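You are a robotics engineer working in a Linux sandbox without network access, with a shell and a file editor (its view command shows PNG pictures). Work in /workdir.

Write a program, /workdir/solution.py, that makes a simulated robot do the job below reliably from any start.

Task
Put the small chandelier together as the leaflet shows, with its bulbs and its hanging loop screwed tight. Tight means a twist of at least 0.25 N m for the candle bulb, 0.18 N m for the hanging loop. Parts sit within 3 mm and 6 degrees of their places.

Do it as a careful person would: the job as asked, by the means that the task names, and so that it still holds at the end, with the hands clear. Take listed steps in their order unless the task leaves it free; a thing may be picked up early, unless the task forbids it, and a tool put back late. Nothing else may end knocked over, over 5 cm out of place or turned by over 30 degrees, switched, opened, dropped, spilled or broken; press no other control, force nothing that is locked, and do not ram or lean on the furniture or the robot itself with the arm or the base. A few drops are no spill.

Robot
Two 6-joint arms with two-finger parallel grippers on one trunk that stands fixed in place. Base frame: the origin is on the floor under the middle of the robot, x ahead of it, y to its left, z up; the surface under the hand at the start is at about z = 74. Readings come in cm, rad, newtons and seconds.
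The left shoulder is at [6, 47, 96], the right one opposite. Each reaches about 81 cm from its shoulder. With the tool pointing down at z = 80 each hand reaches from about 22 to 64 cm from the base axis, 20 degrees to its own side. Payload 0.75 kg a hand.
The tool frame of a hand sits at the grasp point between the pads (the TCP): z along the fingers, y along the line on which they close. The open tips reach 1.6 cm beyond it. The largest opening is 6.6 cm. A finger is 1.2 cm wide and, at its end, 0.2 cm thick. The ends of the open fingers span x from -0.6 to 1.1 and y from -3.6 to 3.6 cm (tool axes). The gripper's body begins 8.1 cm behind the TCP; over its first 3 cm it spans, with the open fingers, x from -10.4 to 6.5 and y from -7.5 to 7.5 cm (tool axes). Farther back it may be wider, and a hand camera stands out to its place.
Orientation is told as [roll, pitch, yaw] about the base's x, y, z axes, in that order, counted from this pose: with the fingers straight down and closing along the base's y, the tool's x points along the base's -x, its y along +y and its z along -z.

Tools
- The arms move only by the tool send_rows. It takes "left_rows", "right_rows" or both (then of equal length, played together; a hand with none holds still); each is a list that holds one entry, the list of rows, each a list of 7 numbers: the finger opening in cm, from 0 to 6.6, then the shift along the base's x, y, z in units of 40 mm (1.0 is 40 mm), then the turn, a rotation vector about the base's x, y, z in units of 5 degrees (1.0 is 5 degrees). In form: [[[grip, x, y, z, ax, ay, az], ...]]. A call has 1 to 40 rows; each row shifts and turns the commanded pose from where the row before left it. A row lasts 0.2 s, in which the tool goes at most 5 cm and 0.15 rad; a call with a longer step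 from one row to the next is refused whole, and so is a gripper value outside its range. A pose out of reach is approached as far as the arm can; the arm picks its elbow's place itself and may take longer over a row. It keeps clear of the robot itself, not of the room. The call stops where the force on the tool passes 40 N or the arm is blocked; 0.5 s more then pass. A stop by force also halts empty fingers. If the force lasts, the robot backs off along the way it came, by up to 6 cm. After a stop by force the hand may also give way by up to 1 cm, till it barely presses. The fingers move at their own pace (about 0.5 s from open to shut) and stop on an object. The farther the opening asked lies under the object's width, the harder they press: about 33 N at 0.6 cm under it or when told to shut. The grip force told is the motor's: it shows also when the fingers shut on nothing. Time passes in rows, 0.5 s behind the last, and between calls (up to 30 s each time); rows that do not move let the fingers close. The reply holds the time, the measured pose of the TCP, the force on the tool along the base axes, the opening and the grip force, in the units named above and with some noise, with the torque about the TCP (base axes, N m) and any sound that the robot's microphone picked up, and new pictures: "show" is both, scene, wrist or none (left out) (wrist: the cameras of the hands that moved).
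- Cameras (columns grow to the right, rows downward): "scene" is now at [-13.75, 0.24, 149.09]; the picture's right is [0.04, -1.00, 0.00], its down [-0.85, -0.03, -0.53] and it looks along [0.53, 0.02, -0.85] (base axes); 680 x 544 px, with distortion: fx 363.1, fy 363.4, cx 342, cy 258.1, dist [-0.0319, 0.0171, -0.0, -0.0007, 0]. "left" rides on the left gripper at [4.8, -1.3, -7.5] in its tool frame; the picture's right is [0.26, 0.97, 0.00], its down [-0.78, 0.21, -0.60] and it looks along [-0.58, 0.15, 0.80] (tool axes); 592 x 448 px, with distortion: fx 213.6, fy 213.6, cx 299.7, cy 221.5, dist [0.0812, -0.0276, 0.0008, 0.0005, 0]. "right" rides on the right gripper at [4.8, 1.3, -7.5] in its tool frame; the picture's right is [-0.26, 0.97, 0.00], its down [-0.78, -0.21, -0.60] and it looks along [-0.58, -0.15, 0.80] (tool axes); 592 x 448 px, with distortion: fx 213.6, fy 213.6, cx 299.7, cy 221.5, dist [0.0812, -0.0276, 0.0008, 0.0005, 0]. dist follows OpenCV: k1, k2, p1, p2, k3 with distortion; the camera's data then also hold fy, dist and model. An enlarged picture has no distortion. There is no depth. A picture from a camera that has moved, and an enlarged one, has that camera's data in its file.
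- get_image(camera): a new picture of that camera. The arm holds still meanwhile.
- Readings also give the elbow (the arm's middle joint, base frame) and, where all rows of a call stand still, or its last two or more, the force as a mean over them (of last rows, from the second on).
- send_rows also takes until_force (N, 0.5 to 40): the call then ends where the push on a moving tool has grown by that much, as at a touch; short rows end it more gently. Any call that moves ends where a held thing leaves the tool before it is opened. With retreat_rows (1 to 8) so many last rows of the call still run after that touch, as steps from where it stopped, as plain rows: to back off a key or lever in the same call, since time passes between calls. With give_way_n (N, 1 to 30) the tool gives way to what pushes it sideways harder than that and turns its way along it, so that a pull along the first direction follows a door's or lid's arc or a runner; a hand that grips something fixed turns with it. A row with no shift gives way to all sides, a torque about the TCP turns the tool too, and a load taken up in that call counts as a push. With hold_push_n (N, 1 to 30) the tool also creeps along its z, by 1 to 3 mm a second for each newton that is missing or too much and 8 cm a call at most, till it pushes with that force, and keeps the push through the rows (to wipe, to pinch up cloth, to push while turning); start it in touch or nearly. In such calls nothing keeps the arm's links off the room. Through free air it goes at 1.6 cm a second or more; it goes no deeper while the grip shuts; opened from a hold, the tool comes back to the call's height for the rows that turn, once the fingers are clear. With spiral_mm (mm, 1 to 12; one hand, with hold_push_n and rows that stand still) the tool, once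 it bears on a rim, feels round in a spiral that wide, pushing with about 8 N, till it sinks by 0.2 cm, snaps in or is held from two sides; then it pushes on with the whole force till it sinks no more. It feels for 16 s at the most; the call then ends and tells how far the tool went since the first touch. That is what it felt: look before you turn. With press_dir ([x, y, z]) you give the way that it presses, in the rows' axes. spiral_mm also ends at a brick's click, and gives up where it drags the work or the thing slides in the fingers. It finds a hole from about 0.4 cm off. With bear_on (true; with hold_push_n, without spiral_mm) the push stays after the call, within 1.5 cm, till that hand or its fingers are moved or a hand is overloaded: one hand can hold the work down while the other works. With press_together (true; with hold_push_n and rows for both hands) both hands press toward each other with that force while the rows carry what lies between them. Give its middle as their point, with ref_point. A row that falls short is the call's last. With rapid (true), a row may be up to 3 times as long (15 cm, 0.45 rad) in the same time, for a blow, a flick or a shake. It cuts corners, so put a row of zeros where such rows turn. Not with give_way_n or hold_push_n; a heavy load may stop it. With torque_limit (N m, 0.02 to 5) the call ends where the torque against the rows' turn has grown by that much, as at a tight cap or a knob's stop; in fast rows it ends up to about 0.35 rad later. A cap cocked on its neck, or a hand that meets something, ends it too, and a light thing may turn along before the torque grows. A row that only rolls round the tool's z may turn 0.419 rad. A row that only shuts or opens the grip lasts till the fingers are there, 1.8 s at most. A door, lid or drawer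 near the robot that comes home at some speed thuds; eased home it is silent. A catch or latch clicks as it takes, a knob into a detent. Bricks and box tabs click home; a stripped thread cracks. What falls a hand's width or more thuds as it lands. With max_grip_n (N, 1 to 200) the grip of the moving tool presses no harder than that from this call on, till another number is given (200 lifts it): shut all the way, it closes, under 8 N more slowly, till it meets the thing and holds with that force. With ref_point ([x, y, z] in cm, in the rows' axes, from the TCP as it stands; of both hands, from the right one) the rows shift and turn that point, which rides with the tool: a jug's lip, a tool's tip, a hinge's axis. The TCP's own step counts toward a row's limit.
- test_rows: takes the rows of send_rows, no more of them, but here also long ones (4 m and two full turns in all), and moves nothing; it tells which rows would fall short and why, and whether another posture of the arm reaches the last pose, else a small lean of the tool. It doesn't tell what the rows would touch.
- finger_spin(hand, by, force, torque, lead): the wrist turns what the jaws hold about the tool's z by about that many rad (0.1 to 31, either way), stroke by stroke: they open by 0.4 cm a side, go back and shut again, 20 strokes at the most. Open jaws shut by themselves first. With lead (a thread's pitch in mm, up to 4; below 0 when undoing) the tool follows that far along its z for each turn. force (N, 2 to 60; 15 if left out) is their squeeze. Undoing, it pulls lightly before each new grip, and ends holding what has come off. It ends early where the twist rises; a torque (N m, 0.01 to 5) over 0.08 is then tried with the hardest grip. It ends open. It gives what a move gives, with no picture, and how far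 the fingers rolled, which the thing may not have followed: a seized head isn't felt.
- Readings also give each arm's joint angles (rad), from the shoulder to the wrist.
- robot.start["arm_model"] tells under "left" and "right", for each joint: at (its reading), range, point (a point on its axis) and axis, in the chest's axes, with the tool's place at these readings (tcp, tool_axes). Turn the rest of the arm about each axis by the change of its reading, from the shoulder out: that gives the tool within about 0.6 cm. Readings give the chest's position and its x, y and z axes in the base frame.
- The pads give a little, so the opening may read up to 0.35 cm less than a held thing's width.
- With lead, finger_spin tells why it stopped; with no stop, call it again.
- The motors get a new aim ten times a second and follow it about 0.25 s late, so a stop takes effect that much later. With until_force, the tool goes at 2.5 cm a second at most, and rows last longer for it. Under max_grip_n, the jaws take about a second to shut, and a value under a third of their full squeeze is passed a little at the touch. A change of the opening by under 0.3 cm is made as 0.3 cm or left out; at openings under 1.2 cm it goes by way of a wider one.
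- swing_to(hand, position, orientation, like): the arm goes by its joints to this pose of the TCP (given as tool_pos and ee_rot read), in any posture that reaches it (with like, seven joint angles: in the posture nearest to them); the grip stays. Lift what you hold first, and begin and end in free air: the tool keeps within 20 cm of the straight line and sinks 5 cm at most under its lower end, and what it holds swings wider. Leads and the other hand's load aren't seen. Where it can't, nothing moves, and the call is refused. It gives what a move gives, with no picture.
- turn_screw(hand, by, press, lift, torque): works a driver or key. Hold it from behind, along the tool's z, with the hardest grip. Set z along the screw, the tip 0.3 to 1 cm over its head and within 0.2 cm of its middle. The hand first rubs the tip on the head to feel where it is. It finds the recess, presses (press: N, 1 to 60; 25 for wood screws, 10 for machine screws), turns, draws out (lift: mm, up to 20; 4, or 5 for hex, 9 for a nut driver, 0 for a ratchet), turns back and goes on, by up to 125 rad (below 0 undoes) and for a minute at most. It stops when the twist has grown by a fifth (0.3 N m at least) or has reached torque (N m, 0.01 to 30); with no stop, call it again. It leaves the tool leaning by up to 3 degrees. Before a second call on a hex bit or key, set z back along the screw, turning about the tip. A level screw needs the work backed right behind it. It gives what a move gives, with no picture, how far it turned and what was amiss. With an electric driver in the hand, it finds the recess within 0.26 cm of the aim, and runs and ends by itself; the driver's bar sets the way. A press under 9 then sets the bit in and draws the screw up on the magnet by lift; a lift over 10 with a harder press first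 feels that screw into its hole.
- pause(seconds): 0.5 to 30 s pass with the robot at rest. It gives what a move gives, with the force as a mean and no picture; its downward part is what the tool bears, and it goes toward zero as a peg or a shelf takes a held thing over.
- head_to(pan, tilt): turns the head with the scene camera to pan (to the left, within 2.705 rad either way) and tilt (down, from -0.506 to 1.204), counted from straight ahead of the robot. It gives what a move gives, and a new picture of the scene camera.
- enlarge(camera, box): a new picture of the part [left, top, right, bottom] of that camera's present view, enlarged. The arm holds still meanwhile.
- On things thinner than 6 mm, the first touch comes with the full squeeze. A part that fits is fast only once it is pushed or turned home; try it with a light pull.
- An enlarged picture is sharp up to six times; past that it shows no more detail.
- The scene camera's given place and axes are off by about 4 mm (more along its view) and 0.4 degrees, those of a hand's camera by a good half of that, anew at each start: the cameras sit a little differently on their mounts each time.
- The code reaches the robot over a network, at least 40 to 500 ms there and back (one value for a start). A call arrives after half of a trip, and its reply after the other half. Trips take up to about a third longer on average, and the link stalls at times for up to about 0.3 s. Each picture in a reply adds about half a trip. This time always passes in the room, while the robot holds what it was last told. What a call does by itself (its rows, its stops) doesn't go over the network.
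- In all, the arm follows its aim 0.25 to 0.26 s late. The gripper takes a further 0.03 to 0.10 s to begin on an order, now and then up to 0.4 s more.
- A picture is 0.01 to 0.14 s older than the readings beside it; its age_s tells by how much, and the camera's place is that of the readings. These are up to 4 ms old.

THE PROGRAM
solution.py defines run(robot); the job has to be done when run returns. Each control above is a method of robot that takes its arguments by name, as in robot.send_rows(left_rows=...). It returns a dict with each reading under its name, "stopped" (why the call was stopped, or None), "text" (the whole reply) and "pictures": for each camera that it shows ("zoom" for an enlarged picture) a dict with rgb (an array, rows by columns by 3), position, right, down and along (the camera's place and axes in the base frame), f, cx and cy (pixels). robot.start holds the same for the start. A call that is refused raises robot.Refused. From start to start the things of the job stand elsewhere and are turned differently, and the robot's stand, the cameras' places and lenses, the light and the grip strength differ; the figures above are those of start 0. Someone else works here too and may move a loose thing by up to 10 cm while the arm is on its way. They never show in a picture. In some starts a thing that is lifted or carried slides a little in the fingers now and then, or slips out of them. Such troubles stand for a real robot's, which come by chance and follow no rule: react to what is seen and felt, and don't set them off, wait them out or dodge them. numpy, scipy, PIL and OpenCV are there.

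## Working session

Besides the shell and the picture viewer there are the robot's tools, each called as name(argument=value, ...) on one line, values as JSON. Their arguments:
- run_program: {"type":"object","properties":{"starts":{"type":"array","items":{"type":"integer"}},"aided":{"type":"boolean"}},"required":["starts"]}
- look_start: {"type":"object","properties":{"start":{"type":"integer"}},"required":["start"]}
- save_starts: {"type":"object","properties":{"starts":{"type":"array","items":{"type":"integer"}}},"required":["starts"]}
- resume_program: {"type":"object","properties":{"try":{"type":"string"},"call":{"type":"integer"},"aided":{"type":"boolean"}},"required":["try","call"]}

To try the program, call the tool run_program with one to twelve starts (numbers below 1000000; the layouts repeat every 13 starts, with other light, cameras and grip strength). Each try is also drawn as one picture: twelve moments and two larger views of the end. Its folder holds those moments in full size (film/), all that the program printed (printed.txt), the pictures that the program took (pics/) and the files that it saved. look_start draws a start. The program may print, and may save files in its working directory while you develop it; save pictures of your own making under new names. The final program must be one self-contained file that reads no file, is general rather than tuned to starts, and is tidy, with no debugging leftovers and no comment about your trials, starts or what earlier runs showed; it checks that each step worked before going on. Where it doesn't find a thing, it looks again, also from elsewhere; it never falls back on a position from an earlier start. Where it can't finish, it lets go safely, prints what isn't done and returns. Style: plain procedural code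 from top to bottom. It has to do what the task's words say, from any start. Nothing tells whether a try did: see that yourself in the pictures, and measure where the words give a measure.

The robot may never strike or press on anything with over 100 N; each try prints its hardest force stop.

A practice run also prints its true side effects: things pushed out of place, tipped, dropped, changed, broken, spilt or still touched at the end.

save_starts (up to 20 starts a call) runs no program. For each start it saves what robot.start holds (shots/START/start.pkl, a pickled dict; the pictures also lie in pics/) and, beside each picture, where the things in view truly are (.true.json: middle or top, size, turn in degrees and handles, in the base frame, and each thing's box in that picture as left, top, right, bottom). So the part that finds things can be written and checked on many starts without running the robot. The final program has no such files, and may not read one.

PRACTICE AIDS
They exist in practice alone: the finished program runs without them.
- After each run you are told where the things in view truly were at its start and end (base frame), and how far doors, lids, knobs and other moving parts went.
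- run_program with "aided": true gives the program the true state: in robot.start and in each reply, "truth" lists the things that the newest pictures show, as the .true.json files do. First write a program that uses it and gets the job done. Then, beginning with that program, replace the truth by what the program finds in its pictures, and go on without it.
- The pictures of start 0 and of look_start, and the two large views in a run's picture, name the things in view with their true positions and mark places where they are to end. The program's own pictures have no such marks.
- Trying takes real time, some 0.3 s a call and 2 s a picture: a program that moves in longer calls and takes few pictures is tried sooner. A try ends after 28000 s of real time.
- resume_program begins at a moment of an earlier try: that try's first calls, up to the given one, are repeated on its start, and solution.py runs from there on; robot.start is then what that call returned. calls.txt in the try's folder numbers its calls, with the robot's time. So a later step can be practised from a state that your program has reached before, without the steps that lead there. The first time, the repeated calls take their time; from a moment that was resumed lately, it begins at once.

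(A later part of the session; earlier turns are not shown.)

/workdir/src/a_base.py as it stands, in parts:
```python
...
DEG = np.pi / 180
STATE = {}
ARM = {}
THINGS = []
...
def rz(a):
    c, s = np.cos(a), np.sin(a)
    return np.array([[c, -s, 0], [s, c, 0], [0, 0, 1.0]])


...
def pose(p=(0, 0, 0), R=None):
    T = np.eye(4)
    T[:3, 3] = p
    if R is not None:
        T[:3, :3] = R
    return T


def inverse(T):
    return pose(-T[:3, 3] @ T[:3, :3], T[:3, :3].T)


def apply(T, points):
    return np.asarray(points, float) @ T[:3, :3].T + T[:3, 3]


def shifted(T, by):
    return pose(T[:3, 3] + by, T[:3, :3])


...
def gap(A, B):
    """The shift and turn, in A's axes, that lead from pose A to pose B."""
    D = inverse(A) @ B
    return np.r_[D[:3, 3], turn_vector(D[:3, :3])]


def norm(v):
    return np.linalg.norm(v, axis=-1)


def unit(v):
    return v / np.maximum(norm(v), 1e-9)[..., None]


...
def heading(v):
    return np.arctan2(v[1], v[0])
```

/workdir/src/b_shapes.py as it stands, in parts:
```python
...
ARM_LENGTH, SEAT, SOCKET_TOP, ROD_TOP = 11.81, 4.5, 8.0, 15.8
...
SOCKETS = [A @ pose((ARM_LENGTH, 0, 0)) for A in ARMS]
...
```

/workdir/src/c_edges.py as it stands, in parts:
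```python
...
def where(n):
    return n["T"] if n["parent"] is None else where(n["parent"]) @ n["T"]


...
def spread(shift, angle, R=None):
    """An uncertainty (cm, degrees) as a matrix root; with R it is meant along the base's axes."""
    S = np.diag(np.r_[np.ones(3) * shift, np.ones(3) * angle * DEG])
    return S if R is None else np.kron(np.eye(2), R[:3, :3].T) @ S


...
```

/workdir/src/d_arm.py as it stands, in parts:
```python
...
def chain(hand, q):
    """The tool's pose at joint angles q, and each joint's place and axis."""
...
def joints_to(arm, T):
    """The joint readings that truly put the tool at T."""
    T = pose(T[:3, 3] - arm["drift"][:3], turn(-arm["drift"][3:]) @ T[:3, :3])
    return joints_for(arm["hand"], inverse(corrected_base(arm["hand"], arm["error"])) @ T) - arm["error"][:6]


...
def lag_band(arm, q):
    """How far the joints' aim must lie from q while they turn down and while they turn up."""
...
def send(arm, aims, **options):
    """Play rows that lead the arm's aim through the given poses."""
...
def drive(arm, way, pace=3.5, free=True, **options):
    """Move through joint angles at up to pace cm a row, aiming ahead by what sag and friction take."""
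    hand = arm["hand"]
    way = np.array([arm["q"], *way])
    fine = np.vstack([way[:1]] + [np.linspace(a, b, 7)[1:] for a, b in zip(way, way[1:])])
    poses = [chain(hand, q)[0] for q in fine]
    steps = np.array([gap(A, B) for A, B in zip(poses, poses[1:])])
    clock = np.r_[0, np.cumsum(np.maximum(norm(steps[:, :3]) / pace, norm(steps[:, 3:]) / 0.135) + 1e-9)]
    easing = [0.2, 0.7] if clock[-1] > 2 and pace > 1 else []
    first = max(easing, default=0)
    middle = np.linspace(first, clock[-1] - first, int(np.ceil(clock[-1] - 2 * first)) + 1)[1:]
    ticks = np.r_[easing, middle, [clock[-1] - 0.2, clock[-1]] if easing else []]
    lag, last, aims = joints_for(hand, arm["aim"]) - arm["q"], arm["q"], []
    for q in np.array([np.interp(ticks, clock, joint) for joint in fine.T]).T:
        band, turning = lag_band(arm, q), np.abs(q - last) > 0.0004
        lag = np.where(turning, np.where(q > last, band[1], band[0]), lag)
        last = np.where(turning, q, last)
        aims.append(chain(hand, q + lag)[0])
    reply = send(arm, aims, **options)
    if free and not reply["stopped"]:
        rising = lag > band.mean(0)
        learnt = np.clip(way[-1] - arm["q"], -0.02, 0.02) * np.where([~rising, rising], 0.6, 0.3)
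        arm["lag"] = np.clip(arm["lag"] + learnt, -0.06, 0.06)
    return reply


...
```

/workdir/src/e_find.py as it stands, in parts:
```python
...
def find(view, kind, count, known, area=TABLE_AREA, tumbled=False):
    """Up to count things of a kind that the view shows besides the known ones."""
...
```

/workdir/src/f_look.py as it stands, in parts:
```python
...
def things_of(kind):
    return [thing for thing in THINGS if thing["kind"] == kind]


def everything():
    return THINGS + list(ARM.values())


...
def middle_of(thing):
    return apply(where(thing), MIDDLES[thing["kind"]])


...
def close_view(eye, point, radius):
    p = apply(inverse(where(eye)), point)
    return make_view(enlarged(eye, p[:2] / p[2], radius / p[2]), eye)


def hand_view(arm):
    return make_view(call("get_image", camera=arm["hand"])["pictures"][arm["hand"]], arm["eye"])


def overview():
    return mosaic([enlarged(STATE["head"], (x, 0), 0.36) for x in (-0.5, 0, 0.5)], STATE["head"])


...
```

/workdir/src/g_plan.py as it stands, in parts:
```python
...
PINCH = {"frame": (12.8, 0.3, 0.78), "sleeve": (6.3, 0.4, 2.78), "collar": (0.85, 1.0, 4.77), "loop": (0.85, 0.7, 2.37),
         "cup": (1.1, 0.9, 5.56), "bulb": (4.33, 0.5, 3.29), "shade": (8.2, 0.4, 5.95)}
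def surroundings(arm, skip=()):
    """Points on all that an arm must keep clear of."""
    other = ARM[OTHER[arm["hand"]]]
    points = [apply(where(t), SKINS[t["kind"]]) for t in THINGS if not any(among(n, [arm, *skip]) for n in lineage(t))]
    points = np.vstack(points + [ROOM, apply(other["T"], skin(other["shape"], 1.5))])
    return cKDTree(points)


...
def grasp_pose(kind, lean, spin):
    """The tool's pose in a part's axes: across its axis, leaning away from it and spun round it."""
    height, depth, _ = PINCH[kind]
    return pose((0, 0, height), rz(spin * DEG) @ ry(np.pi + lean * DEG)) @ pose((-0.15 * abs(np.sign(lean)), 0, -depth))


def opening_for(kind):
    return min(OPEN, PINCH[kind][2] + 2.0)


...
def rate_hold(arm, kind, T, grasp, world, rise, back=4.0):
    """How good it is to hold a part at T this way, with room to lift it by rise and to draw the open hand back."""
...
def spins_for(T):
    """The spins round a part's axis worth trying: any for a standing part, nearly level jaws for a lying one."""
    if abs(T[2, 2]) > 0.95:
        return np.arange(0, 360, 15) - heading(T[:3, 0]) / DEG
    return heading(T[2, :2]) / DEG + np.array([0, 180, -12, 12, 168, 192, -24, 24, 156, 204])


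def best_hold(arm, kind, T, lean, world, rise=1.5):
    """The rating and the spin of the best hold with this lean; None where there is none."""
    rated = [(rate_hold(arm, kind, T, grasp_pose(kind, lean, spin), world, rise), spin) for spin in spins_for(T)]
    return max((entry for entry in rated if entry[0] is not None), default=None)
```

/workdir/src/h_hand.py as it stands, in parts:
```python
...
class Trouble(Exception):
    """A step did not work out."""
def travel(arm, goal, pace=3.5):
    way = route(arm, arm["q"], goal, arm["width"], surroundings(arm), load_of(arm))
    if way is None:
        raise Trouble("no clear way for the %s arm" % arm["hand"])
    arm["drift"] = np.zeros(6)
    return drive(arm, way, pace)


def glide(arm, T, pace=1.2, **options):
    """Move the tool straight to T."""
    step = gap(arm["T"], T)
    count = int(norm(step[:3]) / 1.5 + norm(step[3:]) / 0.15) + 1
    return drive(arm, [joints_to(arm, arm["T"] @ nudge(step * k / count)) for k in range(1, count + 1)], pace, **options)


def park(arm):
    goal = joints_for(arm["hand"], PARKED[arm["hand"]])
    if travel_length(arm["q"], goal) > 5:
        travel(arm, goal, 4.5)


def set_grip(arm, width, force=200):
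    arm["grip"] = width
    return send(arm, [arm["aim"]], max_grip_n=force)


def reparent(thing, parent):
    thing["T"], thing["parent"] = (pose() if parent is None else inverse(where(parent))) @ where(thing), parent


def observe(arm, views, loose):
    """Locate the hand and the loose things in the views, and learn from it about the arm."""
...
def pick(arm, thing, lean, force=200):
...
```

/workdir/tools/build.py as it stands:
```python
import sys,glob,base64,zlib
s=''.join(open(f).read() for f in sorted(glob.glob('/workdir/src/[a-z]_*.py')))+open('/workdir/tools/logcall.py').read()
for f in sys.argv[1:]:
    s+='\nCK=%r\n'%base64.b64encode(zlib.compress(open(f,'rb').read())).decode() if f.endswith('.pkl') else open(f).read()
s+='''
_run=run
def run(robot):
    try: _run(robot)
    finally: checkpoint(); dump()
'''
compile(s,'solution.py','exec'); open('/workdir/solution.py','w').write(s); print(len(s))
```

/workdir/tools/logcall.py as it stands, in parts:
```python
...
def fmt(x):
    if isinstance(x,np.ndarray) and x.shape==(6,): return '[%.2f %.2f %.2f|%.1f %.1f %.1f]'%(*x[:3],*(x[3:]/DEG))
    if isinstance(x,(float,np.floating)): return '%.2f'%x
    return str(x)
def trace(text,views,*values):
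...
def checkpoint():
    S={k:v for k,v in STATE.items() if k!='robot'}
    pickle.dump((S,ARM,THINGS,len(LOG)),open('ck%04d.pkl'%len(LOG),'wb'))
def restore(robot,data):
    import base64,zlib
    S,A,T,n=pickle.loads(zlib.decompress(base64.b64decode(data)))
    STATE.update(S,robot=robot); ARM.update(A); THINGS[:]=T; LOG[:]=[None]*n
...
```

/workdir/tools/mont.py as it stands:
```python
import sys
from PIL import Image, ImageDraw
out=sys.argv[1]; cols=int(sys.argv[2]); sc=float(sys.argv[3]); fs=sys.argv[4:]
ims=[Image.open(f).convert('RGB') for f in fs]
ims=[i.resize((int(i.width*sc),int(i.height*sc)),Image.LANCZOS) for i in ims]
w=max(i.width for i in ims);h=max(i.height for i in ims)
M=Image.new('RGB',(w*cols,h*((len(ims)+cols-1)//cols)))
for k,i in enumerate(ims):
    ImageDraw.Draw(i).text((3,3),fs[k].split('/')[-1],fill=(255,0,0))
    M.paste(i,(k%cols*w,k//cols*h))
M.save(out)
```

```bash
cd /workdir && python tools/mont.py tmp/a.png 1 0.8 runs/009_start2/v003[48].jpg; python - <<'E'
import pickle
L=pickle.load(open('/workdir/runs/009_start2/log.pkl','rb'))
for i,(n,k,r) in enumerate(L):
    if 27<i<44 and 'left_tool_pos' in r: print(i+1,n,r['left_tool_pos'],r['left_ee_rot'],r['left_ft_force'],r['left_wrist_torque'],r['left_grip_width'])
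E
```

```text
29 send_rows [37.32, 4.85, 87.34] [-0.045, -0.641, -2.548] [14.7, -10.8, -3.5] [0.18, 0.09, -0.15] 2.79
30 send_rows [36.81, 4.55, 86.45] [-0.051, -0.642, -2.545] [2.3, -2.0, 3.6] [0.18, 0.1, -0.1] 2.79
31 send_rows [36.81, 4.55, 86.44] [-0.049, -0.642, -2.545] [2.1, -1.3, 3.9] [0.16, -0.01, -0.07] 0.78
32 send_rows [36.63, 5.03, 86.83] [-0.087, -0.628, -2.539] [-3.0, 2.3, -22.8] [-0.39, -0.22, 0.12] 0.78
35 pause [36.63, 5.03, 86.83] [-0.087, -0.628, -2.539] [-3.3, 2.0, -23.3] [-0.4, -0.25, 0.11] 0.78
36 send_rows [32.06, 1.64, 88.09] [-0.12, -0.627, -3.035] [0.0, 4.8, -13.1] [-0.05, 0.23, 0.12] 0.14
39 send_rows [31.79, 1.76, 88.03] [-0.091, -0.606, 3.136] [7.5, 1.1, 6.9] [-0.2, -0.17, 0.13] 0.07
40 send_rows [31.72, 1.77, 87.96] [-0.101, -0.604, -3.14] [5.0, 6.4, 12.7] [-0.08, -0.11, 0.24] 0.0
41 send_rows [31.71, 1.72, 87.95] [-0.101, -0.604, -3.138] [0.1, 11.1, 17.4] [-0.06, -0.27, 0.27] 0.0
42 send_rows [31.32, 1.62, 87.25] [-0.11, -0.609, -3.138] [-2.6, 13.4, 16.9] [-0.36, -0.58, 0.42] 0.0
43 send_rows [29.2, 0.46, 85.56] [-0.11, -0.62, 3.091] [3.6, -3.8, 0.7] [0.14, 0.2, -0.08] 2.99
44 send_rows [30.44, 2.12, 90.3] [-0.103, -0.632, 3.086] [0.8, -0.8, -5.9] [-0.07, -0.13, 0.1] 2.99
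```

View /workdir/tmp/a.png

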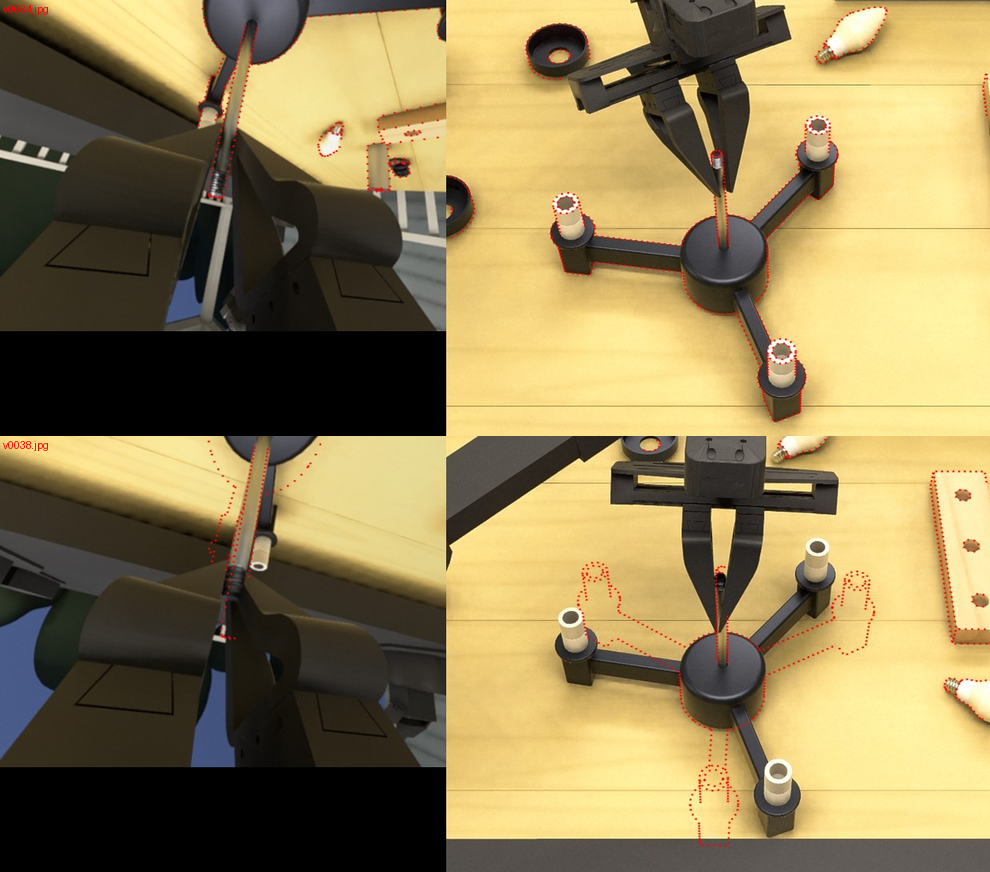

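```bash
cd /workdir && sed -i 's/arm\["lag"\] + learnt, -0.06, 0.06/arm["lag"] + learnt, -0.15, 0.15/' src/d_arm.py && cat > tmp/exp.py <<'E'
def drag(arm,frame,k,to,lean):
    PINCH['frame']=(6.5,0.7,1.91); h=arm['hand']
    W=surroundings(arm,[frame]); S=lambda: frame['T']@SOCKETS[k]
    d=to-S()[:2,3]
    spin=max([(abs((S()@grasp_pose('frame',lean,s))[:2,1]@unit(d))+r,s) for s in spins_for(S()) for r in [rate_hold(arm,'frame',S(),grasp_pose('frame',lean,s),surroundings(arm),0)] if r is not None])[1]
    g=grasp_pose('frame',lean,spin); arm['grip']=4
    travel(arm,joints_to(arm,S()@g@pose((0,0,-5)))); observe(arm,[hand_view(arm)],[frame])
    glide(arm,S()@g); set_grip(arm,0); print('width',arm['width'])
    lag=arm['lag'].copy(); T0=arm['T']; F0=frame['T']; d=np.r_[to-S()[:2,3],0]; n=int(norm(d)/1.5)+1
    for i in range(1,n+3):
        goal=shifted(T0,d*min(1,i/n)); r=glide(arm,goal,.6); print(i,goal[:3,3]-arm['T'][:3,3],gap(goal,arm['T'])[3:]/DEG,arm['aim'][:3,3]-r[h+'_tool_pos'],r[h+'_ft_force'],arm['width'])
    arm['lag']=lag; send(arm,[chain(h,arm['q']+lag_band(arm,arm['q']).mean(0))[0]]); set_grip(arm,4)
    glide(arm,arm['T']@pose((0,0,-5))); frame['T']=shifted(frame['T'],d*.6); park(arm)
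    THINGS[:]=[t for t in THINGS if t is not frame]; v=overview(); frame.update(find(v,'frame',1,everything())[0]); THINGS.append(frame)
    trace('dragged',[v],gap(F0@SOCKETS[k],S()),frame['T'][:3,3],heading(frame['T'][:3,0])/DEG)
def run(robot):
    restore(robot,CK)
    frame=things_of('frame')[0]; P=[(frame['T']@S)[:2,3] for S in SOCKETS]; print(P)
    k=np.argmin([p[0] for p in P]); drag(ARM['right'],frame,k,P[k]+[4,-7],0)
    P=[(frame['T']@S)[:2,3] for S in SOCKETS]; k=np.argmax([p[1] for p in P]); drag(ARM['left'],frame,k,P[k]+[14,0],35)
    P=[(frame['T']@S)[:2,3] for S in SOCKETS]; k=np.argmin([p[1]-.3*p[0] for p in P]); drag(ARM['right'],frame,k,P[k]+[-12,-7],35)
E
python tools/build.py runs/009_start2/ck0026.pkl tmp/exp.py; sed -n 24,29p runs/009_start2/calls.txt | cut -c1-120
```

```text
79710
24 45.7 s get_image
25 46.2 s enlarge
26 50.6 s send_rows
27 58.6 s send_rows
28 58.8 s get_image
29 60.9 s send_rows
```

resume_program(try="009_start2", call=26)

```text
start 2: the program crashed; ended at 51 s after 0 calls; force stops 0; side effects: none; picture: runs/010_start2/film.png
truly, at the start (base frame, cm): chandelier frame middle [39.4, 3.0, 81.9], turned -127.0 degrees; shade cup middle [61.3, 21.5, 74.8], turned 87.0 degrees; opal shade middle [74.3, 39.4, 78.9], turned 126.0 degrees; shade cup middle [43.4, 29.1, 74.8], turned 63.0 degrees; opal shade middle [56.2, 33.9, 78.9], turned 32.0 degrees; shade cup middle [62.9, 9.6, 74.8], turned -96.0 degrees; opal shade middle [36.8, 42.3, 78.9], turned -3.0 degrees; stem sleeve middle [37.9, -27.1, 78.0], turned -2.0 degrees; stem collar middle [56.4, -40.1, 75.0], turned 103.0 degrees; candle bulb middle [33.0, -19.1, 75.6], turned 84.0 degrees; candle bulb middle [62.8, -5.4, 75.6], turned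 95.0 degrees; candle bulb middle [53.9, -28.6, 75.6], turned 58.0 degrees; hanging loop middle [39.7, -35.9, 74.9], turned -175.0 degrees; bulb block middle [48.5, -19.5, 75.1], turned 0.0 degrees
truly, at the end (base frame, cm): chandelier frame middle [39.4, 3.0, 81.9], turned -127.0 degrees; shade cup middle [61.3, 21.5, 74.8], turned 87.0 degrees; opal shade middle [74.3, 39.4, 78.9], turned 126.0 degrees; shade cup middle [43.4, 29.1, 74.8], turned 63.0 degrees; opal shade middle [56.2, 33.9, 78.9], turned 32.0 degrees; shade cup middle [62.9, 9.6, 74.8], turned -96.0 degrees; opal shade middle [36.8, 42.3, 78.9], turned -3.0 degrees; stem sleeve middle [37.9, -27.1, 78.0], turned -2.0 degrees; stem collar middle [56.4, -40.1, 75.0], turned 103.0 degrees; candle bulb middle [33.0, -19.1, 75.6], turned 84.0 degrees; candle bulb middle [62.8, -5.4, 75.6], turned 95.0 degrees; candle bulb middle [53.9, -28.6, 75.6], turned 58.0 degrees; hanging loop middle [39.7, -35.9, 74.9], turned -175.0 degrees
[array([38.71, 16.25]), array([26.26,  0.02]), array([46.54, -2.65])]
Traceback (most recent call last):
  File "solution.py", line 1223, in run
    try: _run(robot)
         ~~~~^^^^^^^
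  File "solution.py", line 1217, in run
    k=np.argmin([p[0] for p in P]); drag(ARM['right'],frame,k,P[k]+[4,-7],0)
                                    ~~~~^^^^^^^^^^^^^^^^^^^^^^^^^^^^^^^^^^^^
  File "solution.py", line 1203, in drag
    spin=max([(abs((S()@grasp_pose('frame',lean,s))[:2,1]@unit(d))+r,s) for s in spins_for(S()) for r in [rate_hold(arm,'frame',S(),grasp_pose('frame',lean,s),surroundings(arm),0)] if r is not None])[1]
         ~~~^^^^^^^^^^^^^^^^^^^^^^^^^^^^^^^^^^^^^^^^^^^^^^^^^^^^^^^^^^^^^^^^^^^^^^^^^^^^^^^^^^^^^^^^^^^^^^^^^^^^^^^^^^^^^^^^^^^^^^^^^^^^^^^^^^^^^^^^^^^^^^^^^^^^^^^^^^^^^^^^^^^^^^^^^^^^^^^^^^^^^^^^^^^
ValueError: max() iterable argument is empty
```

```bash
cd /workdir && sed -i "s/W=surroundings(arm,\[frame\]); S=lambda: frame\['T'\]@SOCKETS\[k\]/S=lambda: frame['T']@SOCKETS[k]; W=surroundings(arm).data; W=cKDTree(W[norm(W[:,:2]-S()[:2,3])>1.2])/; s/lean,s),surroundings(arm),0)/lean,s),W,0)/" tmp/exp.py && python tools/build.py runs/009_start2/ck0026.pkl tmp/exp.py
```

```text
79734
```

resume_program(try="009_start2", call=26)

```text
start 2: the program ran to its end; ended at 146 s after 65 calls; force stops 0; side effects: none; picture: runs/011_start2/film.png
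truly, at the start (base frame, cm): chandelier frame middle [39.4, 3.0, 81.9], turned -127.0 degrees; shade cup middle [61.3, 21.5, 74.8], turned 87.0 degrees; opal shade middle [74.3, 39.4, 78.9], turned 126.0 degrees; shade cup middle [43.4, 29.1, 74.8], turned 63.0 degrees; opal shade middle [56.2, 33.9, 78.9], turned 32.0 degrees; shade cup middle [62.9, 9.6, 74.8], turned -96.0 degrees; opal shade middle [36.8, 42.3, 78.9], turned -3.0 degrees; stem sleeve middle [37.9, -27.1, 78.0], turned -2.0 degrees; stem collar middle [56.4, -40.1, 75.0], turned 103.0 degrees; candle bulb middle [33.0, -19.1, 75.6], turned 84.0 degrees; candle bulb middle [62.8, -5.4, 75.6], turned 95.0 degrees; candle bulb middle [53.9, -28.6, 75.6], turned 58.0 degrees; hanging loop middle [39.7, -35.9, 74.9], turned -175.0 degrees; bulb block middle [48.5, -19.5, 75.1], turned 0.0 degrees
truly, at the end (base frame, cm): chandelier frame middle [39.7, -5.4, 81.9], turned -179.0 degrees; shade cup middle [61.3, 21.5, 74.8], turned 87.0 degrees; opal shade middle [74.3, 39.4, 78.9], turned 126.0 degrees; shade cup middle [43.4, 29.1, 74.8], turned 63.0 degrees; opal shade middle [56.2, 33.9, 78.9], turned 32.0 degrees; shade cup middle [62.9, 9.6, 74.8], turned -96.0 degrees; opal shade middle [36.8, 42.3, 78.9], turned -3.0 degrees; stem sleeve middle [37.9, -27.1, 78.0], turned -2.0 degrees; stem collar middle [56.4, -40.1, 75.0], turned 103.0 degrees; candle bulb middle [33.0, -19.1, 75.6], turned 84.0 degrees; candle bulb middle [62.8, -5.4, 75.6], turned 95.0 degrees; candle bulb middle [53.9, -28.6, 75.6], turned 58.0 degrees; hanging loop middle [39.7, -35.9, 74.9], turned -175.0 degrees
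8 [-0.02  0.11  0.05] [-0.08 -0.06 -0.42] [0.8  0.08 0.64] [-5.9, -6.5, 0.3] 1.84
#45 dragged [-1.13 8.13 0.02|-0.1 -0.1 23.1] [38.6   1.38 74.  ] 105.78
#47 observe left  [-0.04 0.02 0.13|-0.0 -0.3 0.0] frame [0.09 -0.08 0.00|0.0 0.0 0.1] [(110, 126)]
width 1.87
1 [0.61 0.11 0.01] [-0.93 -0.18  0.92] [ 1.07 -0.08  0.46] [-11.0, 9.3, 7.0] 1.87
2 [0.7  0.27 0.08] [-0.87 -0.11  1.43] [1.55 0.17 0.57] [-12.2, 6.7, 6.0] 1.87
3 [0.62 0.38 0.17] [-0.68 -0.09  1.22] [1.9  0.48 0.74] [-13.0, 6.3, 4.6] 1.87
4 [0.29 0.27 0.2 ] [-0.34 -0.13  0.78] [1.94 0.67 0.89] [-12.7, 3.1, 1.1] 1.87
5 [ 0.   -0.03  0.26] [-0.13 -0.38 -0.53] [1.83 0.59 1.11] [-10.1, 3.0, -3.2] 1.87
6 [-0.25 -0.39  0.27] [ 0.15  0.01 -1.04] [1.6  0.26 1.31] [-11.9, 3.4, -1.3] 1.87
7 [-0.14 -0.44  0.24] [ 0.25  0.02 -0.24] [1.56 0.   1.49] [-14.5, 5.0, -1.8] 1.84
8 [-0.06 -0.24  0.18] [-0.07 -0.18  0.19] [ 1.56 -0.03  1.62] [-13.6, 6.4, -1.6] 1.87
9 [ 0.08 -0.06  0.14] [-0.29 -0.15  0.33] [1.66 0.04 1.75] [-13.9, 5.8, -2.4] 1.87
10 [0.2  0.07 0.11] [-0.16 -0.37  0.09] [1.82 0.18 1.85] [-12.5, 5.5, -3.7] 1.87
11 [0.03 0.1  0.1 ] [ 0.01 -0.26  0.19] [1.76 0.19 1.95] [-14.0, 5.1, -3.0] 1.87
12 [-0.03  0.08  0.02] [0.04 0.15 0.2 ] [1.47 0.36 2.82] [7.9, -6.9, -12.2] 1.87
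#68 dragged [-4.04 -13.42 -0.01|-0.0 0.0 -38.0] [45.   1.7 74. ] 67.93
#70 observe right  [-0.05 0.12 0.10|0.1 0.1 -0.2] frame [-0.06 0.02 -0.00|-0.0 -0.1 0.1] [(191, 198)]
width 1.87
1 [-0.31  0.01  0.02] [-0.53  0.09  0.88] [0.12 0.63 2.59] [17.9, 10.2, -6.2] 1.87
2 [-0.16  0.24  0.02] [-0.61 -0.02  0.32] [0.06 0.85 2.47] [18.3, 9.5, -6.8] 1.87
3 [-0.22  0.19  0.03] [-0.13 -0.03  0.34] [-0.11  0.93  2.37] [16.4, 8.1, -7.2] 1.84
4 [-0.31  0.19  0.01] [-0.17  0.07  0.99] [-0.33  1.01  2.25] [17.2, 8.9, -8.1] 1.87
5 [-0.25  0.19  0.05] [-0.34 -0.07  0.88] [-0.47  1.1   2.17] [15.2, 7.7, -8.0] 1.87
6 [-0.05  0.17  0.04] [0.17 0.04 0.12] [-0.42  1.16  2.08] [15.0, 6.0, -7.8] 1.9
7 [0.05 0.09 0.06] [ 0.27  0.2  -0.45] [-0.36  1.15  2.02] [13.9, 6.8, -8.6] 1.9
8 [ 0.08 -0.06  0.03] [ 0.27 -0.1  -0.64] [-0.31  1.01  1.92] [13.8, 5.5, -10.1] 1.87
9 [ 0.09 -0.04  0.08] [ 0.02 -0.07 -0.39] [0.3  0.38 1.88] [12.7, 7.6, -9.8] 1.87
10 [-0.06 -0.13  0.03] [-0.12  0.25  0.22] [0.19 0.24 1.77] [12.1, 9.2, -10.5] 1.87
11 [ 0.13 -0.01  0.03] [-0.01  0.13  0.23] [0.23 0.22 1.76] [11.2, 8.7, -12.0] 1.87
12 [0.19 0.03 0.03] [ 0.15 -0.16  0.09] [0.38 0.27 0.62] [-6.6, -2.4, 0.2] 1.87
#91 dragged [-2.09 -13.89 0.04|-0.1 -0.1 -36.7] [39.72 -2.76 74.  ] 31.38
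```

```bash
cd /workdir
cat > tmp/lib.py <<'E'
def off(thing,goal):
    D=inverse(goal)@where(thing); return np.r_[D[:3,3],-D[1,2],D[0,2],0]
def hover(arm,thing,goal_in_frame,entry,lean):
    frame=things_of('frame')[0]; kind=thing['kind']; goal=lambda: frame['T']@goal_in_frame
    spin=best_hold(arm,kind,goal(),lean,surroundings(arm),entry+2)[1]
    nominal=inverse(grasp_pose(kind,lean,spin)); D=inverse(nominal)@thing['T']; psi=heading(D[:3,0])
    aligned=lambda z,dx=(0,0): goal()@pose((*dx,z),rz(psi))@inverse(thing['T'])
    travel(arm,joints_to(arm,aligned(entry+2.2)))
    frame['spread']=spread([.1,.1,.02],[.05,.05,.5])
    for z in (1.3,.7):
        glide(arm,aligned(entry+z),.4)
        observe(arm,[hand_view(arm),close_view(STATE['head'],apply(goal(),[0,0,entry+2]),9)],[thing,frame]); thing['spread']=thing['spread']*.5
    return goal,aligned
def insert(arm,thing,goal,aligned,entry,depth):
    h=arm['hand']
    glide(arm,aligned(entry+.35),.3); print('  pre',fmt(off(thing,goal())-[0,0,entry,0,0,0]))
    glide(arm,aligned(entry-.5),.3,free=False)
    for i in range(14):
        e=off(thing,goal())-[0,0,entry,0,0,0]; print('  in',fmt(e),arm['aim'][:3,3]-chain(h,arm['q'])[0][:3,3])
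        if e[2]<-depth: return True
        send(arm,[shifted(arm['aim'],goal()[:3,:3]@np.r_[-1.0*e[:2],-.15 if i<4 else -.03])])
def put(arm,thing,goal_in_frame,entry,lean):
    goal,aligned=hover(arm,thing,goal_in_frame,entry,lean); checkpoint()
    if not insert(arm,thing,goal,aligned,entry,.4):
        observe(arm,[hand_view(arm),close_view(STATE['head'],apply(goal(),[0,0,entry+2]),9)],[thing]); raise Trouble('stuck')
    glide(arm,aligned(-.3),.5,free=False); print('  down',fmt(off(thing,goal())))
    leave(arm,thing,goal)
def leave(arm,thing,goal):
    set_grip(arm,opening_for(thing['kind'])); reparent(thing,None); print('  open',fmt(off(thing,goal())))
    glide(arm,arm['T']@pose((0,0,-4))); thing['spread']=spread(.3,[4,4,.1 if thing['kind']!='loop' else 10])
    observe(arm,[hand_view(arm),close_view(STATE['head'],middle_of(thing),9)],[thing]); print('  result',fmt(off(thing,goal()))); checkpoint()
def nearest(kind,p): return min(things_of(kind),key=lambda t:norm(t['T'][:2,3]-p))
E
cat > tmp/exp.py <<'E'
def run(robot):
    restore(robot,CK); L,R=ARM['left'],ARM['right']; frame=things_of('frame')[0]
    t=things_of('sleeve')[0]; pick(R,t,25); put(R,t,pose((0,0,SEAT)),ROD_TOP-SEAT,25)
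    t=things_of('collar')[0]; pick(R,t,25); put(R,t,pose((0,0,SEAT+8)),ROD_TOP-SEAT-8,25); park(R)
    t=nearest('cup',[43,29]); pick(L,t,0); put(L,t,SOCKETS[1]@pose((0,0,SEAT)),SOCKET_TOP-SEAT,0)
    t=nearest('cup',[61,21]); pick(L,t,30); put(L,t,SOCKETS[0]@pose((0,0,SEAT)),SOCKET_TOP-SEAT,30)
    t=nearest('cup',[63,9]); pick(L,t,35); put(L,t,SOCKETS[2]@pose((0,0,SEAT)),SOCKET_TOP-SEAT,35); park(L)
E
python tools/build.py runs/009_start2/ck0026.pkl tmp/lib.py tmp/exp.py
```

```text
80698
```

resume_program(try="009_start2", call=26)

```text
start 2: the program ran to its end; ended at 220 s after 109 calls; force stops 0; side effects: none; picture: runs/012_start2/film.png
truly, at the start (base frame, cm): chandelier frame middle [39.4, 3.0, 81.9], turned -127.0 degrees; shade cup middle [61.3, 21.5, 74.8], turned 87.0 degrees; opal shade middle [74.3, 39.4, 78.9], turned 126.0 degrees; shade cup middle [43.4, 29.1, 74.8], turned 63.0 degrees; opal shade middle [56.2, 33.9, 78.9], turned 32.0 degrees; shade cup middle [62.9, 9.6, 74.8], turned -96.0 degrees; opal shade middle [36.8, 42.3, 78.9], turned -3.0 degrees; stem sleeve middle [37.9, -27.1, 78.0], turned -2.0 degrees; stem collar middle [56.4, -40.1, 75.0], turned 103.0 degrees; candle bulb middle [33.0, -19.1, 75.6], turned 84.0 degrees; candle bulb middle [62.8, -5.4, 75.6], turned 95.0 degrees; candle bulb middle [53.9, -28.6, 75.6], turned 58.0 degrees; hanging loop middle [39.7, -35.9, 74.9], turned -175.0 degrees; bulb block middle [48.5, -19.5, 75.1], turned 0.0 degrees
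truly, at the end (base frame, cm): chandelier frame middle [39.4, 3.0, 81.9], turned -127.0 degrees; shade cup middle [38.6, 16.5, 79.4], turned -92.0 degrees; opal shade middle [74.3, 39.4, 78.9], turned 126.0 degrees; shade cup middle [26.2, 0.2, 79.4], turned -162.0 degrees; opal shade middle [56.2, 33.9, 78.9], turned 32.0 degrees; shade cup middle [46.5, -2.4, 79.4], turned 175.0 degrees; opal shade middle [36.8, 42.3, 78.9], turned -3.0 degrees; stem sleeve middle [37.1, 4.9, 82.6], turned 131.0 degrees; stem collar middle [37.1, 4.9, 87.6], turned 171.0 degrees; candle bulb middle [33.0, -19.1, 75.6], turned 84.0 degrees; candle bulb middle [62.8, -5.4, 75.6], turned 95.0 degrees; candle bulb middle [53.9, -28.6, 75.6], turned 58.0 degrees; hanging loop middle [39.7, -35.9, 74.9], turned -175.0 degrees
eft  [-0.01 0.14 -0.06|0.5 -0.5 0.1] cup [-0.03 0.04 0.09|-0.7 -1.1 -0.0] frame [-0.03 0.01 0.00|-0.0 -0.0 0.1] [(112, 121), (150, 157)]
#82 observe left  [0.08 0.02 -0.11|0.3 -0.3 0.2] cup [-0.00 0.01 -0.02|0.5 0.1 -0.0] frame [0.02 0.02 0.00|-0.0 -0.0 -0.1] [(111, 121), (130, 143)]
  pre [0.03 -0.04 0.29|0.0 -0.1 0.0]
  in [0.05 -0.07 -0.45|0.0 0.1 0.0] [ 0.   -0.2   0.29]
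  down [-0.01 0.01 0.26|0.2 0.0 0.0]
  open [-0.06 0.01 -0.28|0.1 -0.0 0.0]
#89 observe left  [0.01 0.02 -0.00|0.1 -0.3 0.0] cup [0.01 0.11 0.32|0.2 -0.4 -0.0] [(76, 97)]
  result [0.04 0.05 0.04|-0.2 -0.3 0.0]
#91 observe left  [0.14 0.02 0.25|-0.2 -0.2 -0.0] cup [-0.07 0.06 0.00|-0.0 -0.0 -0.0] [(74, 74)]
#93 at grasp [-0.03 -0.05 0.04|-0.1 -0.0 0.1]
#94 gripped 5.34 33.10 [-0.04 -0.02 0.10|-0.0 -0.0 0.3]
#99 observe left  [0.17 -0.13 -0.12|-0.4 0.3 -0.2] cup [0.04 0.05 0.05|0.2 -4.5 -0.0] frame [-0.02 0.00 0.03|0.0 -0.0 0.0] [(155, 177), (403, 433)]
#102 observe left  [0.16 -0.08 -0.11|-0.2 0.2 -0.2] cup [0.01 -0.01 -0.02|-0.8 0.1 -0.0] frame [-0.02 0.02 0.02|0.0 -0.0 0.0] [(153, 170), (400, 423)]
  pre [-0.05 0.00 0.38|-0.1 -0.1 0.0]
  in [0.06 0.07 -0.58|0.2 0.1 0.0] [ 0.14 -0.15  0.34]
  down [-0.02 -0.03 0.35|0.0 0.3 0.0]
  open [-0.01 -0.07 -0.31|-0.2 0.5 0.0]
#109 observe left  [0.15 -0.08 -0.05|-0.1 -0.0 -0.2] cup [0.06 0.00 0.50|-0.6 -0.7 -0.0] [(116, 131)]
  result [-0.02 -0.01 0.19|0.5 -0.0 0.0]
#111 observe left  [0.08 0.09 0.21|0.1 -0.1 -0.0] cup [-0.09 -0.07 0.00|-0.0 -0.0 0.0] [(83, 87)]
#113 at grasp [-0.01 -0.08 0.05|0.1 0.0 -0.1]
#114 gripped 5.41 33.10 [0.06 -0.06 0.08|0.1 -0.2 0.0]
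#119 observe left  [0.26 -0.02 -0.07|0.3 -0.6 -0.1] cup [0.02 0.06 0.05|-2.4 -0.1 -0.0] frame [-0.03 -0.02 0.00|0.0 0.0 0.0] [(134, 149), (325, 346)]
#122 observe left  [0.20 0.02 -0.05|0.2 -0.4 0.1] cup [0.01 -0.01 -0.01|-0.0 -0.1 0.0] frame [0.00 -0.01 0.00|0.0 0.0 -0.0] [(112, 126), (330, 355)]
  pre [-0.20 0.06 0.14|-0.2 0.6 0.0]
  in [0.31 -0.04 0.21|-0.2 -0.7 0.0] [-0.09 -0.44  0.52]
  in [0.41 -0.11 0.19|-0.8 -1.0 0.0] [-0.33 -0.13  0.4 ]
  in [0.17 -0.08 0.18|-1.0 -1.5 0.0] [-0.38  0.02  0.26]
  in [-0.12 -0.04 -0.09|-0.7 -1.4 0.0] [-0.26 -0.02  0.38]
  in [-0.15 -0.01 -0.23|-0.5 -1.5 0.0] [-0.13 -0.11  0.37]
  in [-0.13 0.02 -0.49|-0.5 -1.4 0.0] [-0.03 -0.2   0.59]
  down [0.03 -0.07 0.31|0.1 -0.4 0.0]
  open [-0.05 -0.07 0.29|0.0 -0.1 0.0]
#134 observe left  [0.14 0.00 -0.03|0.2 -0.2 0.0] cup [0.04 0.13 -0.11|-0.9 -0.1 0.0] [(115, 129)]
  result [0.07 -0.02 0.18|-0.6 0.4 0.0]
```

```bash
cd /workdir && head -24 runs/012_start2/printed.txt | cut -c1-170; ls runs/012_start2/ck*; tail -1 runs/012_start2/calls.txt; cat > tmp/exp.py <<'E'
def start_thread(arm,t,G,lean):
    goal,aligned=hover(arm,t,G,0,lean); checkpoint()
    insert(arm,t,goal,aligned,0,1.2)
    observe(arm,[hand_view(arm),close_view(STATE['head'],middle_of(t),9)],[t]); print('  pressed',fmt(off(t,goal())))
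    leave(arm,t,goal)
def run(robot):
    restore(robot,CK); L,R=ARM['left'],ARM['right']; frame=things_of('frame')[0]
    for t,G in ((things_of('loop')[0],pose((0,0,ROD_TOP))),(nearest('bulb',[33,-19]),SOCKETS[2]@pose((0,0,SOCKET_TOP)))):
        W=surroundings(R,[t]); print(t['kind'],np.arccos(t['T'][2,2])/DEG,heading(t['T'][:3,2])/DEG)
        o=[(round(a[0]+b[0],2),l) for l in range(-110,111,10) for a in [best_hold(R,t['kind'],t['T'],l,W)] if a for b in [best_hold(R,t['kind'],frame['T']@G,l,W)] if b]; print([(float(a),b) for a,b in o])
        lean=max(o)[1]; pick(R,t,lean); start_thread(R,t,G,lean)
E
python tools/build.py runs/012_start2/ck0135.pkl tmp/lib.py tmp/exp.py
```

```text
#28 observe right  [-0.02 -0.11 0.17|-0.0 -0.0 0.1] sleeve [-0.02 0.03 0.00|-0.0 -0.0 -0.0] [(40, 42)]
#30 at grasp [0.03 0.04 -0.04|-0.0 -0.0 -0.0]
#31 gripped 2.52 33.50 [0.04 0.02 0.02|-0.1 0.1 -0.1]
#36 observe right  [-0.05 0.09 -0.00|0.2 -0.2 0.2] sleeve [-0.04 0.03 0.09|0.0 0.0 0.0] frame [0.00 0.04 0.01|0.0 0.0 0.0] [(143, 144), (542, 574)]
#39 observe right  [-0.10 -0.03 0.03|-0.1 0.3 0.1] sleeve [-0.01 -0.02 -0.01|-0.2 0.0 -0.0] frame [0.01 -0.01 0.01|0.0 -0.0 -0.1] [(138, 139), (500, 542)]
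  pre [0.02 0.03 0.16|0.2 0.1 0.0]
  in [0.03 0.02 -0.26|0.0 -0.1 0.0] [-0.07  0.14  2.52]
  in [0.04 0.04 -0.34|0.0 -0.1 0.0] [-0.04  0.1   2.45]
  in [0.02 0.05 -0.59|-0.1 -0.3 0.0] [0.04 0.09 2.55]
  down [0.05 0.05 0.17|-0.1 -0.2 0.0]
  open [0.01 -0.07 -0.25|-0.2 0.0 0.0]
#48 observe right  [0.01 0.02 0.10|0.0 0.1 0.1] sleeve [0.11 0.04 0.50|0.3 -0.6 0.0] [(57, 58)]
  result [0.05 0.04 0.24|0.5 -0.1 0.0]
#50 observe right  [0.13 0.05 0.21|-0.1 -0.3 0.3] collar [-0.03 -0.07 0.00|0.0 -0.0 0.0] [(58, 60)]
#52 at grasp [0.08 -0.02 -0.02|-0.1 0.0 -0.2]
#53 gripped 4.35 32.60 [0.15 -0.23 0.06|0.5 0.3 0.3]
#58 observe right  [0.04 -0.04 -0.01|0.0 0.1 0.0] collar [0.05 0.35 0.08|0.6 -1.2 -0.0] frame [0.03 -0.00 0.01|-0.0 0.0 0.0] [(59, 64), (420, 454)]
#61 observe right  [0.03 -0.02 0.00|-0.0 -0.0 -0.1] collar [0.01 0.00 0.01|0.0 -0.7 0.0] frame [0.00 0.00 0.01|0.0 0.0 0.0] [(66, 67), (409, 446)]
  pre [-0.09 0.04 0.35|0.2 -0.2 0.0]
  in [0.01 0.04 -0.80|0.1 -0.1 0.0] [-0.07  0.32  0.58]
  down [0.03 -0.08 0.11|-0.4 -0.5 0.0]
  open [-0.08 -0.02 -0.74|-0.0 0.3 0.0]
#68 observe right  [-0.03 -0.03 0.00|0.0 0.1 -0.1] collar [0.09 0.06 0.84|0.6 0.4 -0.0] [(61, 66)]
  result [0.03 0.00 0.11|0.7 0.5 0.0]
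runs/012_start2/ck0039.pkl
runs/012_start2/ck0048.pkl
runs/012_start2/ck0061.pkl
runs/012_start2/ck0068.pkl
runs/012_start2/ck0082.pkl
runs/012_start2/ck0089.pkl
runs/012_start2/ck0102.pkl
runs/012_start2/ck0109.pkl
runs/012_start2/ck0122.pkl
runs/012_start2/ck0134.pkl
runs/012_start2/ck0135.pkl
135 219.6 s send_rows
86146
```

resume_program(try="012_start2", call=135)

```text
start 2: the program ran to its end; ended at 298 s after 70 calls; force stops 0; side effects: none; picture: runs/013_start2/film.png
truly, at the start (base frame, cm): chandelier frame middle [39.4, 3.0, 81.9], turned -127.0 degrees; shade cup middle [61.3, 21.5, 74.8], turned 87.0 degrees; opal shade middle [74.3, 39.4, 78.9], turned 126.0 degrees; shade cup middle [43.4, 29.1, 74.8], turned 63.0 degrees; opal shade middle [56.2, 33.9, 78.9], turned 32.0 degrees; shade cup middle [62.9, 9.6, 74.8], turned -96.0 degrees; opal shade middle [36.8, 42.3, 78.9], turned -3.0 degrees; stem sleeve middle [37.9, -27.1, 78.0], turned -2.0 degrees; stem collar middle [56.4, -40.1, 75.0], turned 103.0 degrees; candle bulb middle [33.0, -19.1, 75.6], turned 84.0 degrees; candle bulb middle [62.8, -5.4, 75.6], turned 95.0 degrees; candle bulb middle [53.9, -28.6, 75.6], turned 58.0 degrees; hanging loop middle [39.7, -35.9, 74.9], turned -175.0 degrees; bulb block middle [48.5, -19.5, 75.1], turned 0.0 degrees
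truly, at the end (base frame, cm): chandelier frame middle [39.5, 2.9, 81.9], turned -127.0 degrees; shade cup middle [38.6, 16.4, 79.4], turned -92.0 degrees; opal shade middle [74.3, 39.4, 78.9], turned 126.0 degrees; shade cup middle [26.3, 0.2, 79.4], turned -173.0 degrees; opal shade middle [56.2, 33.9, 78.9], turned 32.0 degrees; shade cup middle [46.6, -2.4, 79.4], turned 175.0 degrees; opal shade middle [36.8, 42.3, 78.9], turned -3.0 degrees; stem sleeve middle [37.2, 4.8, 82.6], turned 131.0 degrees; stem collar middle [37.2, 4.8, 87.6], turned 171.0 degrees; candle bulb middle [46.5, -2.4, 85.4], turned -81.0 degrees; candle bulb middle [62.8, -5.4, 75.6], turned 95.0 degrees; candle bulb middle [53.9, -28.6, 75.6], turned 58.0 degrees; hanging loop middle [34.2, -3.3, 75.0], turned -93.0 degrees; bulb block middle [48.5, -19.5, 75.1], turned 0.0 degrees; leaflet middle [78.4, -25.0, 87.3], turned -90.0 degrees
0] [-0.07 -0.35 -0.81]
  in [0.04 -0.00 -0.10|-0.8 -1.3 0.0] [-0.07 -0.39 -0.79]
  in [0.04 -0.00 -0.10|-0.8 -1.3 0.0] [-0.08 -0.43 -0.82]
  in [0.01 0.01 -0.09|-0.8 -1.4 0.0] [-0.06 -0.45 -0.85]
  in [-0.01 0.02 -0.09|-0.8 -1.4 0.0] [-0.05 -0.44 -0.89]
  in [-0.03 0.02 -0.09|-0.8 -1.4 0.0] [-0.02 -0.42 -0.91]
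  in [-0.03 0.02 -0.09|-0.8 -1.4 0.0] [ 0.01 -0.39 -0.94]
#166 observe right  [-0.02 0.06 0.03|-0.2 -0.1 -0.1] loop [-0.01 0.10 0.10|-0.0 -0.4 0.8] [(100, 115)]
  pressed [-0.09 0.14 0.02|-0.8 -1.9 0.0]
#167 send_rows   heard: thud
  open [-0.61 0.36 -1.33|0.7 -0.8 0.0]
#170 observe right  [-0.03 0.02 0.05|-0.2 -0.0 -0.1] loop [-0.57 0.17 -0.49|-2.3 7.6 5.3] [(45, 90)]
  result [-1.19 0.29 -1.83|-4.7 5.0 0.0]
bulb 74.00939345914549 -126.61929675456548
[(0.52, -80), (0.84, -70), (0.93, -60), (0.61, -40), (-0.25, -30), (0.36, 40), (1.37, 60), (1.66, 70), (1.22, 80)]
#172 observe right  [0.01 0.18 0.03|-0.1 0.0 0.1] bulb [-0.03 -0.16 -0.08|0.2 -0.0 -0.0] [(70, 74)]
#174 at grasp [0.05 0.02 -0.07|0.1 0.3 -0.4]
#175 gripped 3.13 33.20 [-0.15 -0.07 0.01|0.1 -0.4 -0.3]
#180 observe right  [0.09 -0.01 0.06|0.0 -0.3 -0.1] bulb [-0.15 0.12 -0.11|0.4 0.6 -0.0] frame [-0.06 -0.07 -0.02|0.0 0.0 0.0] [(147, 176), (322, 349)]
#183 observe right  [0.06 -0.02 0.02|0.1 -0.1 -0.0] bulb [-0.00 0.04 0.00|0.4 -0.1 -0.0] frame [0.00 0.00 -0.02|0.0 0.0 0.0] [(138, 174), (329, 347)]
  pre [0.15 0.42 0.71|0.5 1.3 0.0]
  in [0.07 0.40 0.15|0.6 1.7 0.0] [-0.05  0.31  0.45]
  in [0.01 0.37 0.12|1.3 1.5 0.0] [-0.22  0.05  0.34]
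  in [-0.08 -0.08 -0.15|1.2 1.5 0.0] [-0.1   0.07  0.44]
  in [-0.06 -0.12 -0.22|1.2 1.5 0.0] [0.03 0.12 0.36]
  in [-0.03 -0.14 -0.34|1.1 1.4 0.0] [0.14 0.21 0.34]
  in [-0.07 -0.15 -0.46|0.8 1.6 0.0] [0.26 0.29 0.43]
  in [-0.06 -0.10 -0.47|0.7 1.6 0.0] [0.36 0.32 0.41]
  in [-0.02 0.00 -0.49|0.7 1.6 0.0] [0.37 0.31 0.4 ]
  in [-0.03 0.00 -0.49|0.7 1.6 0.0] [0.39 0.29 0.37]
  in [-0.02 0.01 -0.49|0.7 1.6 0.0] [0.4  0.27 0.34]
  in [-0.02 0.01 -0.49|0.8 1.7 0.0] [0.41 0.26 0.31]
  in [-0.03 0.02 -0.49|0.8 1.7 0.0] [0.42 0.23 0.28]
  in [-0.03 0.02 -0.49|0.8 1.7 0.0] [0.43 0.19 0.25]
  in [-0.02 0.03 -0.49|0.9 1.8 0.0] [0.43 0.16 0.22]
#201 observe right  [0.09 -0.10 0.03|-0.1 -0.2 0.0] bulb [-0.05 -0.02 -0.01|-0.3 1.0 0.0] [(122, 159)]
  pressed [-0.05 -0.02 -0.47|0.2 0.9 0.0]
  open [0.07 -0.05 -0.86|-0.2 0.7 0.0]
#205 observe right  [0.08 -0.10 0.03|-0.1 -0.2 0.0] bulb [0.04 0.02 0.39|-0.8 0.3 -0.0] [(136, 145)]
  result [0.04 -0.03 -0.47|0.0 -0.0 0.0]
```

```bash
cd /workdir && head -15 runs/013_start2/printed.txt | cut -c1-170; python tools/mont.py tmp/a.png 1 0.8 runs/013_start2/v0{166,205}.jpg
```

```text
loop 105.83491949925569 95.36462799242305
[(1.51, -80), (1.56, -70), (1.46, 60), (1.47, 70), (1.44, 80)]
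#137 observe right  [0.11 -0.00 0.08|-0.2 0.1 -0.1] loop [0.04 -0.01 -0.04|0.0 -0.6 0.2] [(69, 71)]
#139 at grasp [-0.01 -0.03 -0.03|-0.1 0.1 0.0]
#140 gripped 2.28 33.50 [-0.09 -0.08 0.02|0.0 0.1 0.1]
#145 observe right  [0.00 0.10 0.06|-0.0 -0.1 -0.2] loop [-0.10 -0.21 0.00|-4.6 0.7 -0.4] frame [0.05 0.03 0.01|0.0 -0.0 -0.0] [(78, 95), (197, 224)]
#148 observe right  [-0.02 0.05 0.06|-0.1 0.1 -0.0] loop [-0.05 0.02 -0.01|0.1 0.9 0.3] frame [0.01 0.01 0.00|-0.0 0.0 -0.0] [(80, 96), (199, 225)]
  pre [0.06 -0.14 0.43|-0.7 0.2 0.0]
  in [0.03 0.04 -0.03|0.3 -0.8 0.0] [-0.11  0.12 -0.17]
  in [0.03 0.04 -0.04|0.3 -0.9 0.0] [-0.07  0.09 -0.31]
  in [0.06 0.03 -0.04|0.1 -0.8 0.0] [-0.05  0.02 -0.46]
  in [0.08 0.01 -0.04|-0.0 -1.0 0.0] [-0.03 -0.06 -0.6 ]
  in [0.08 0.00 -0.05|-0.2 -1.1 0.0] [-0.03 -0.13 -0.74]
  in [0.08 -0.01 -0.05|-0.4 -1.3 0.0] [-0.04 -0.21 -0.76]
  in [0.07 -0.01 -0.06|-0.6 -1.2 0.0] [-0.05 -0.28 -0.78]
```

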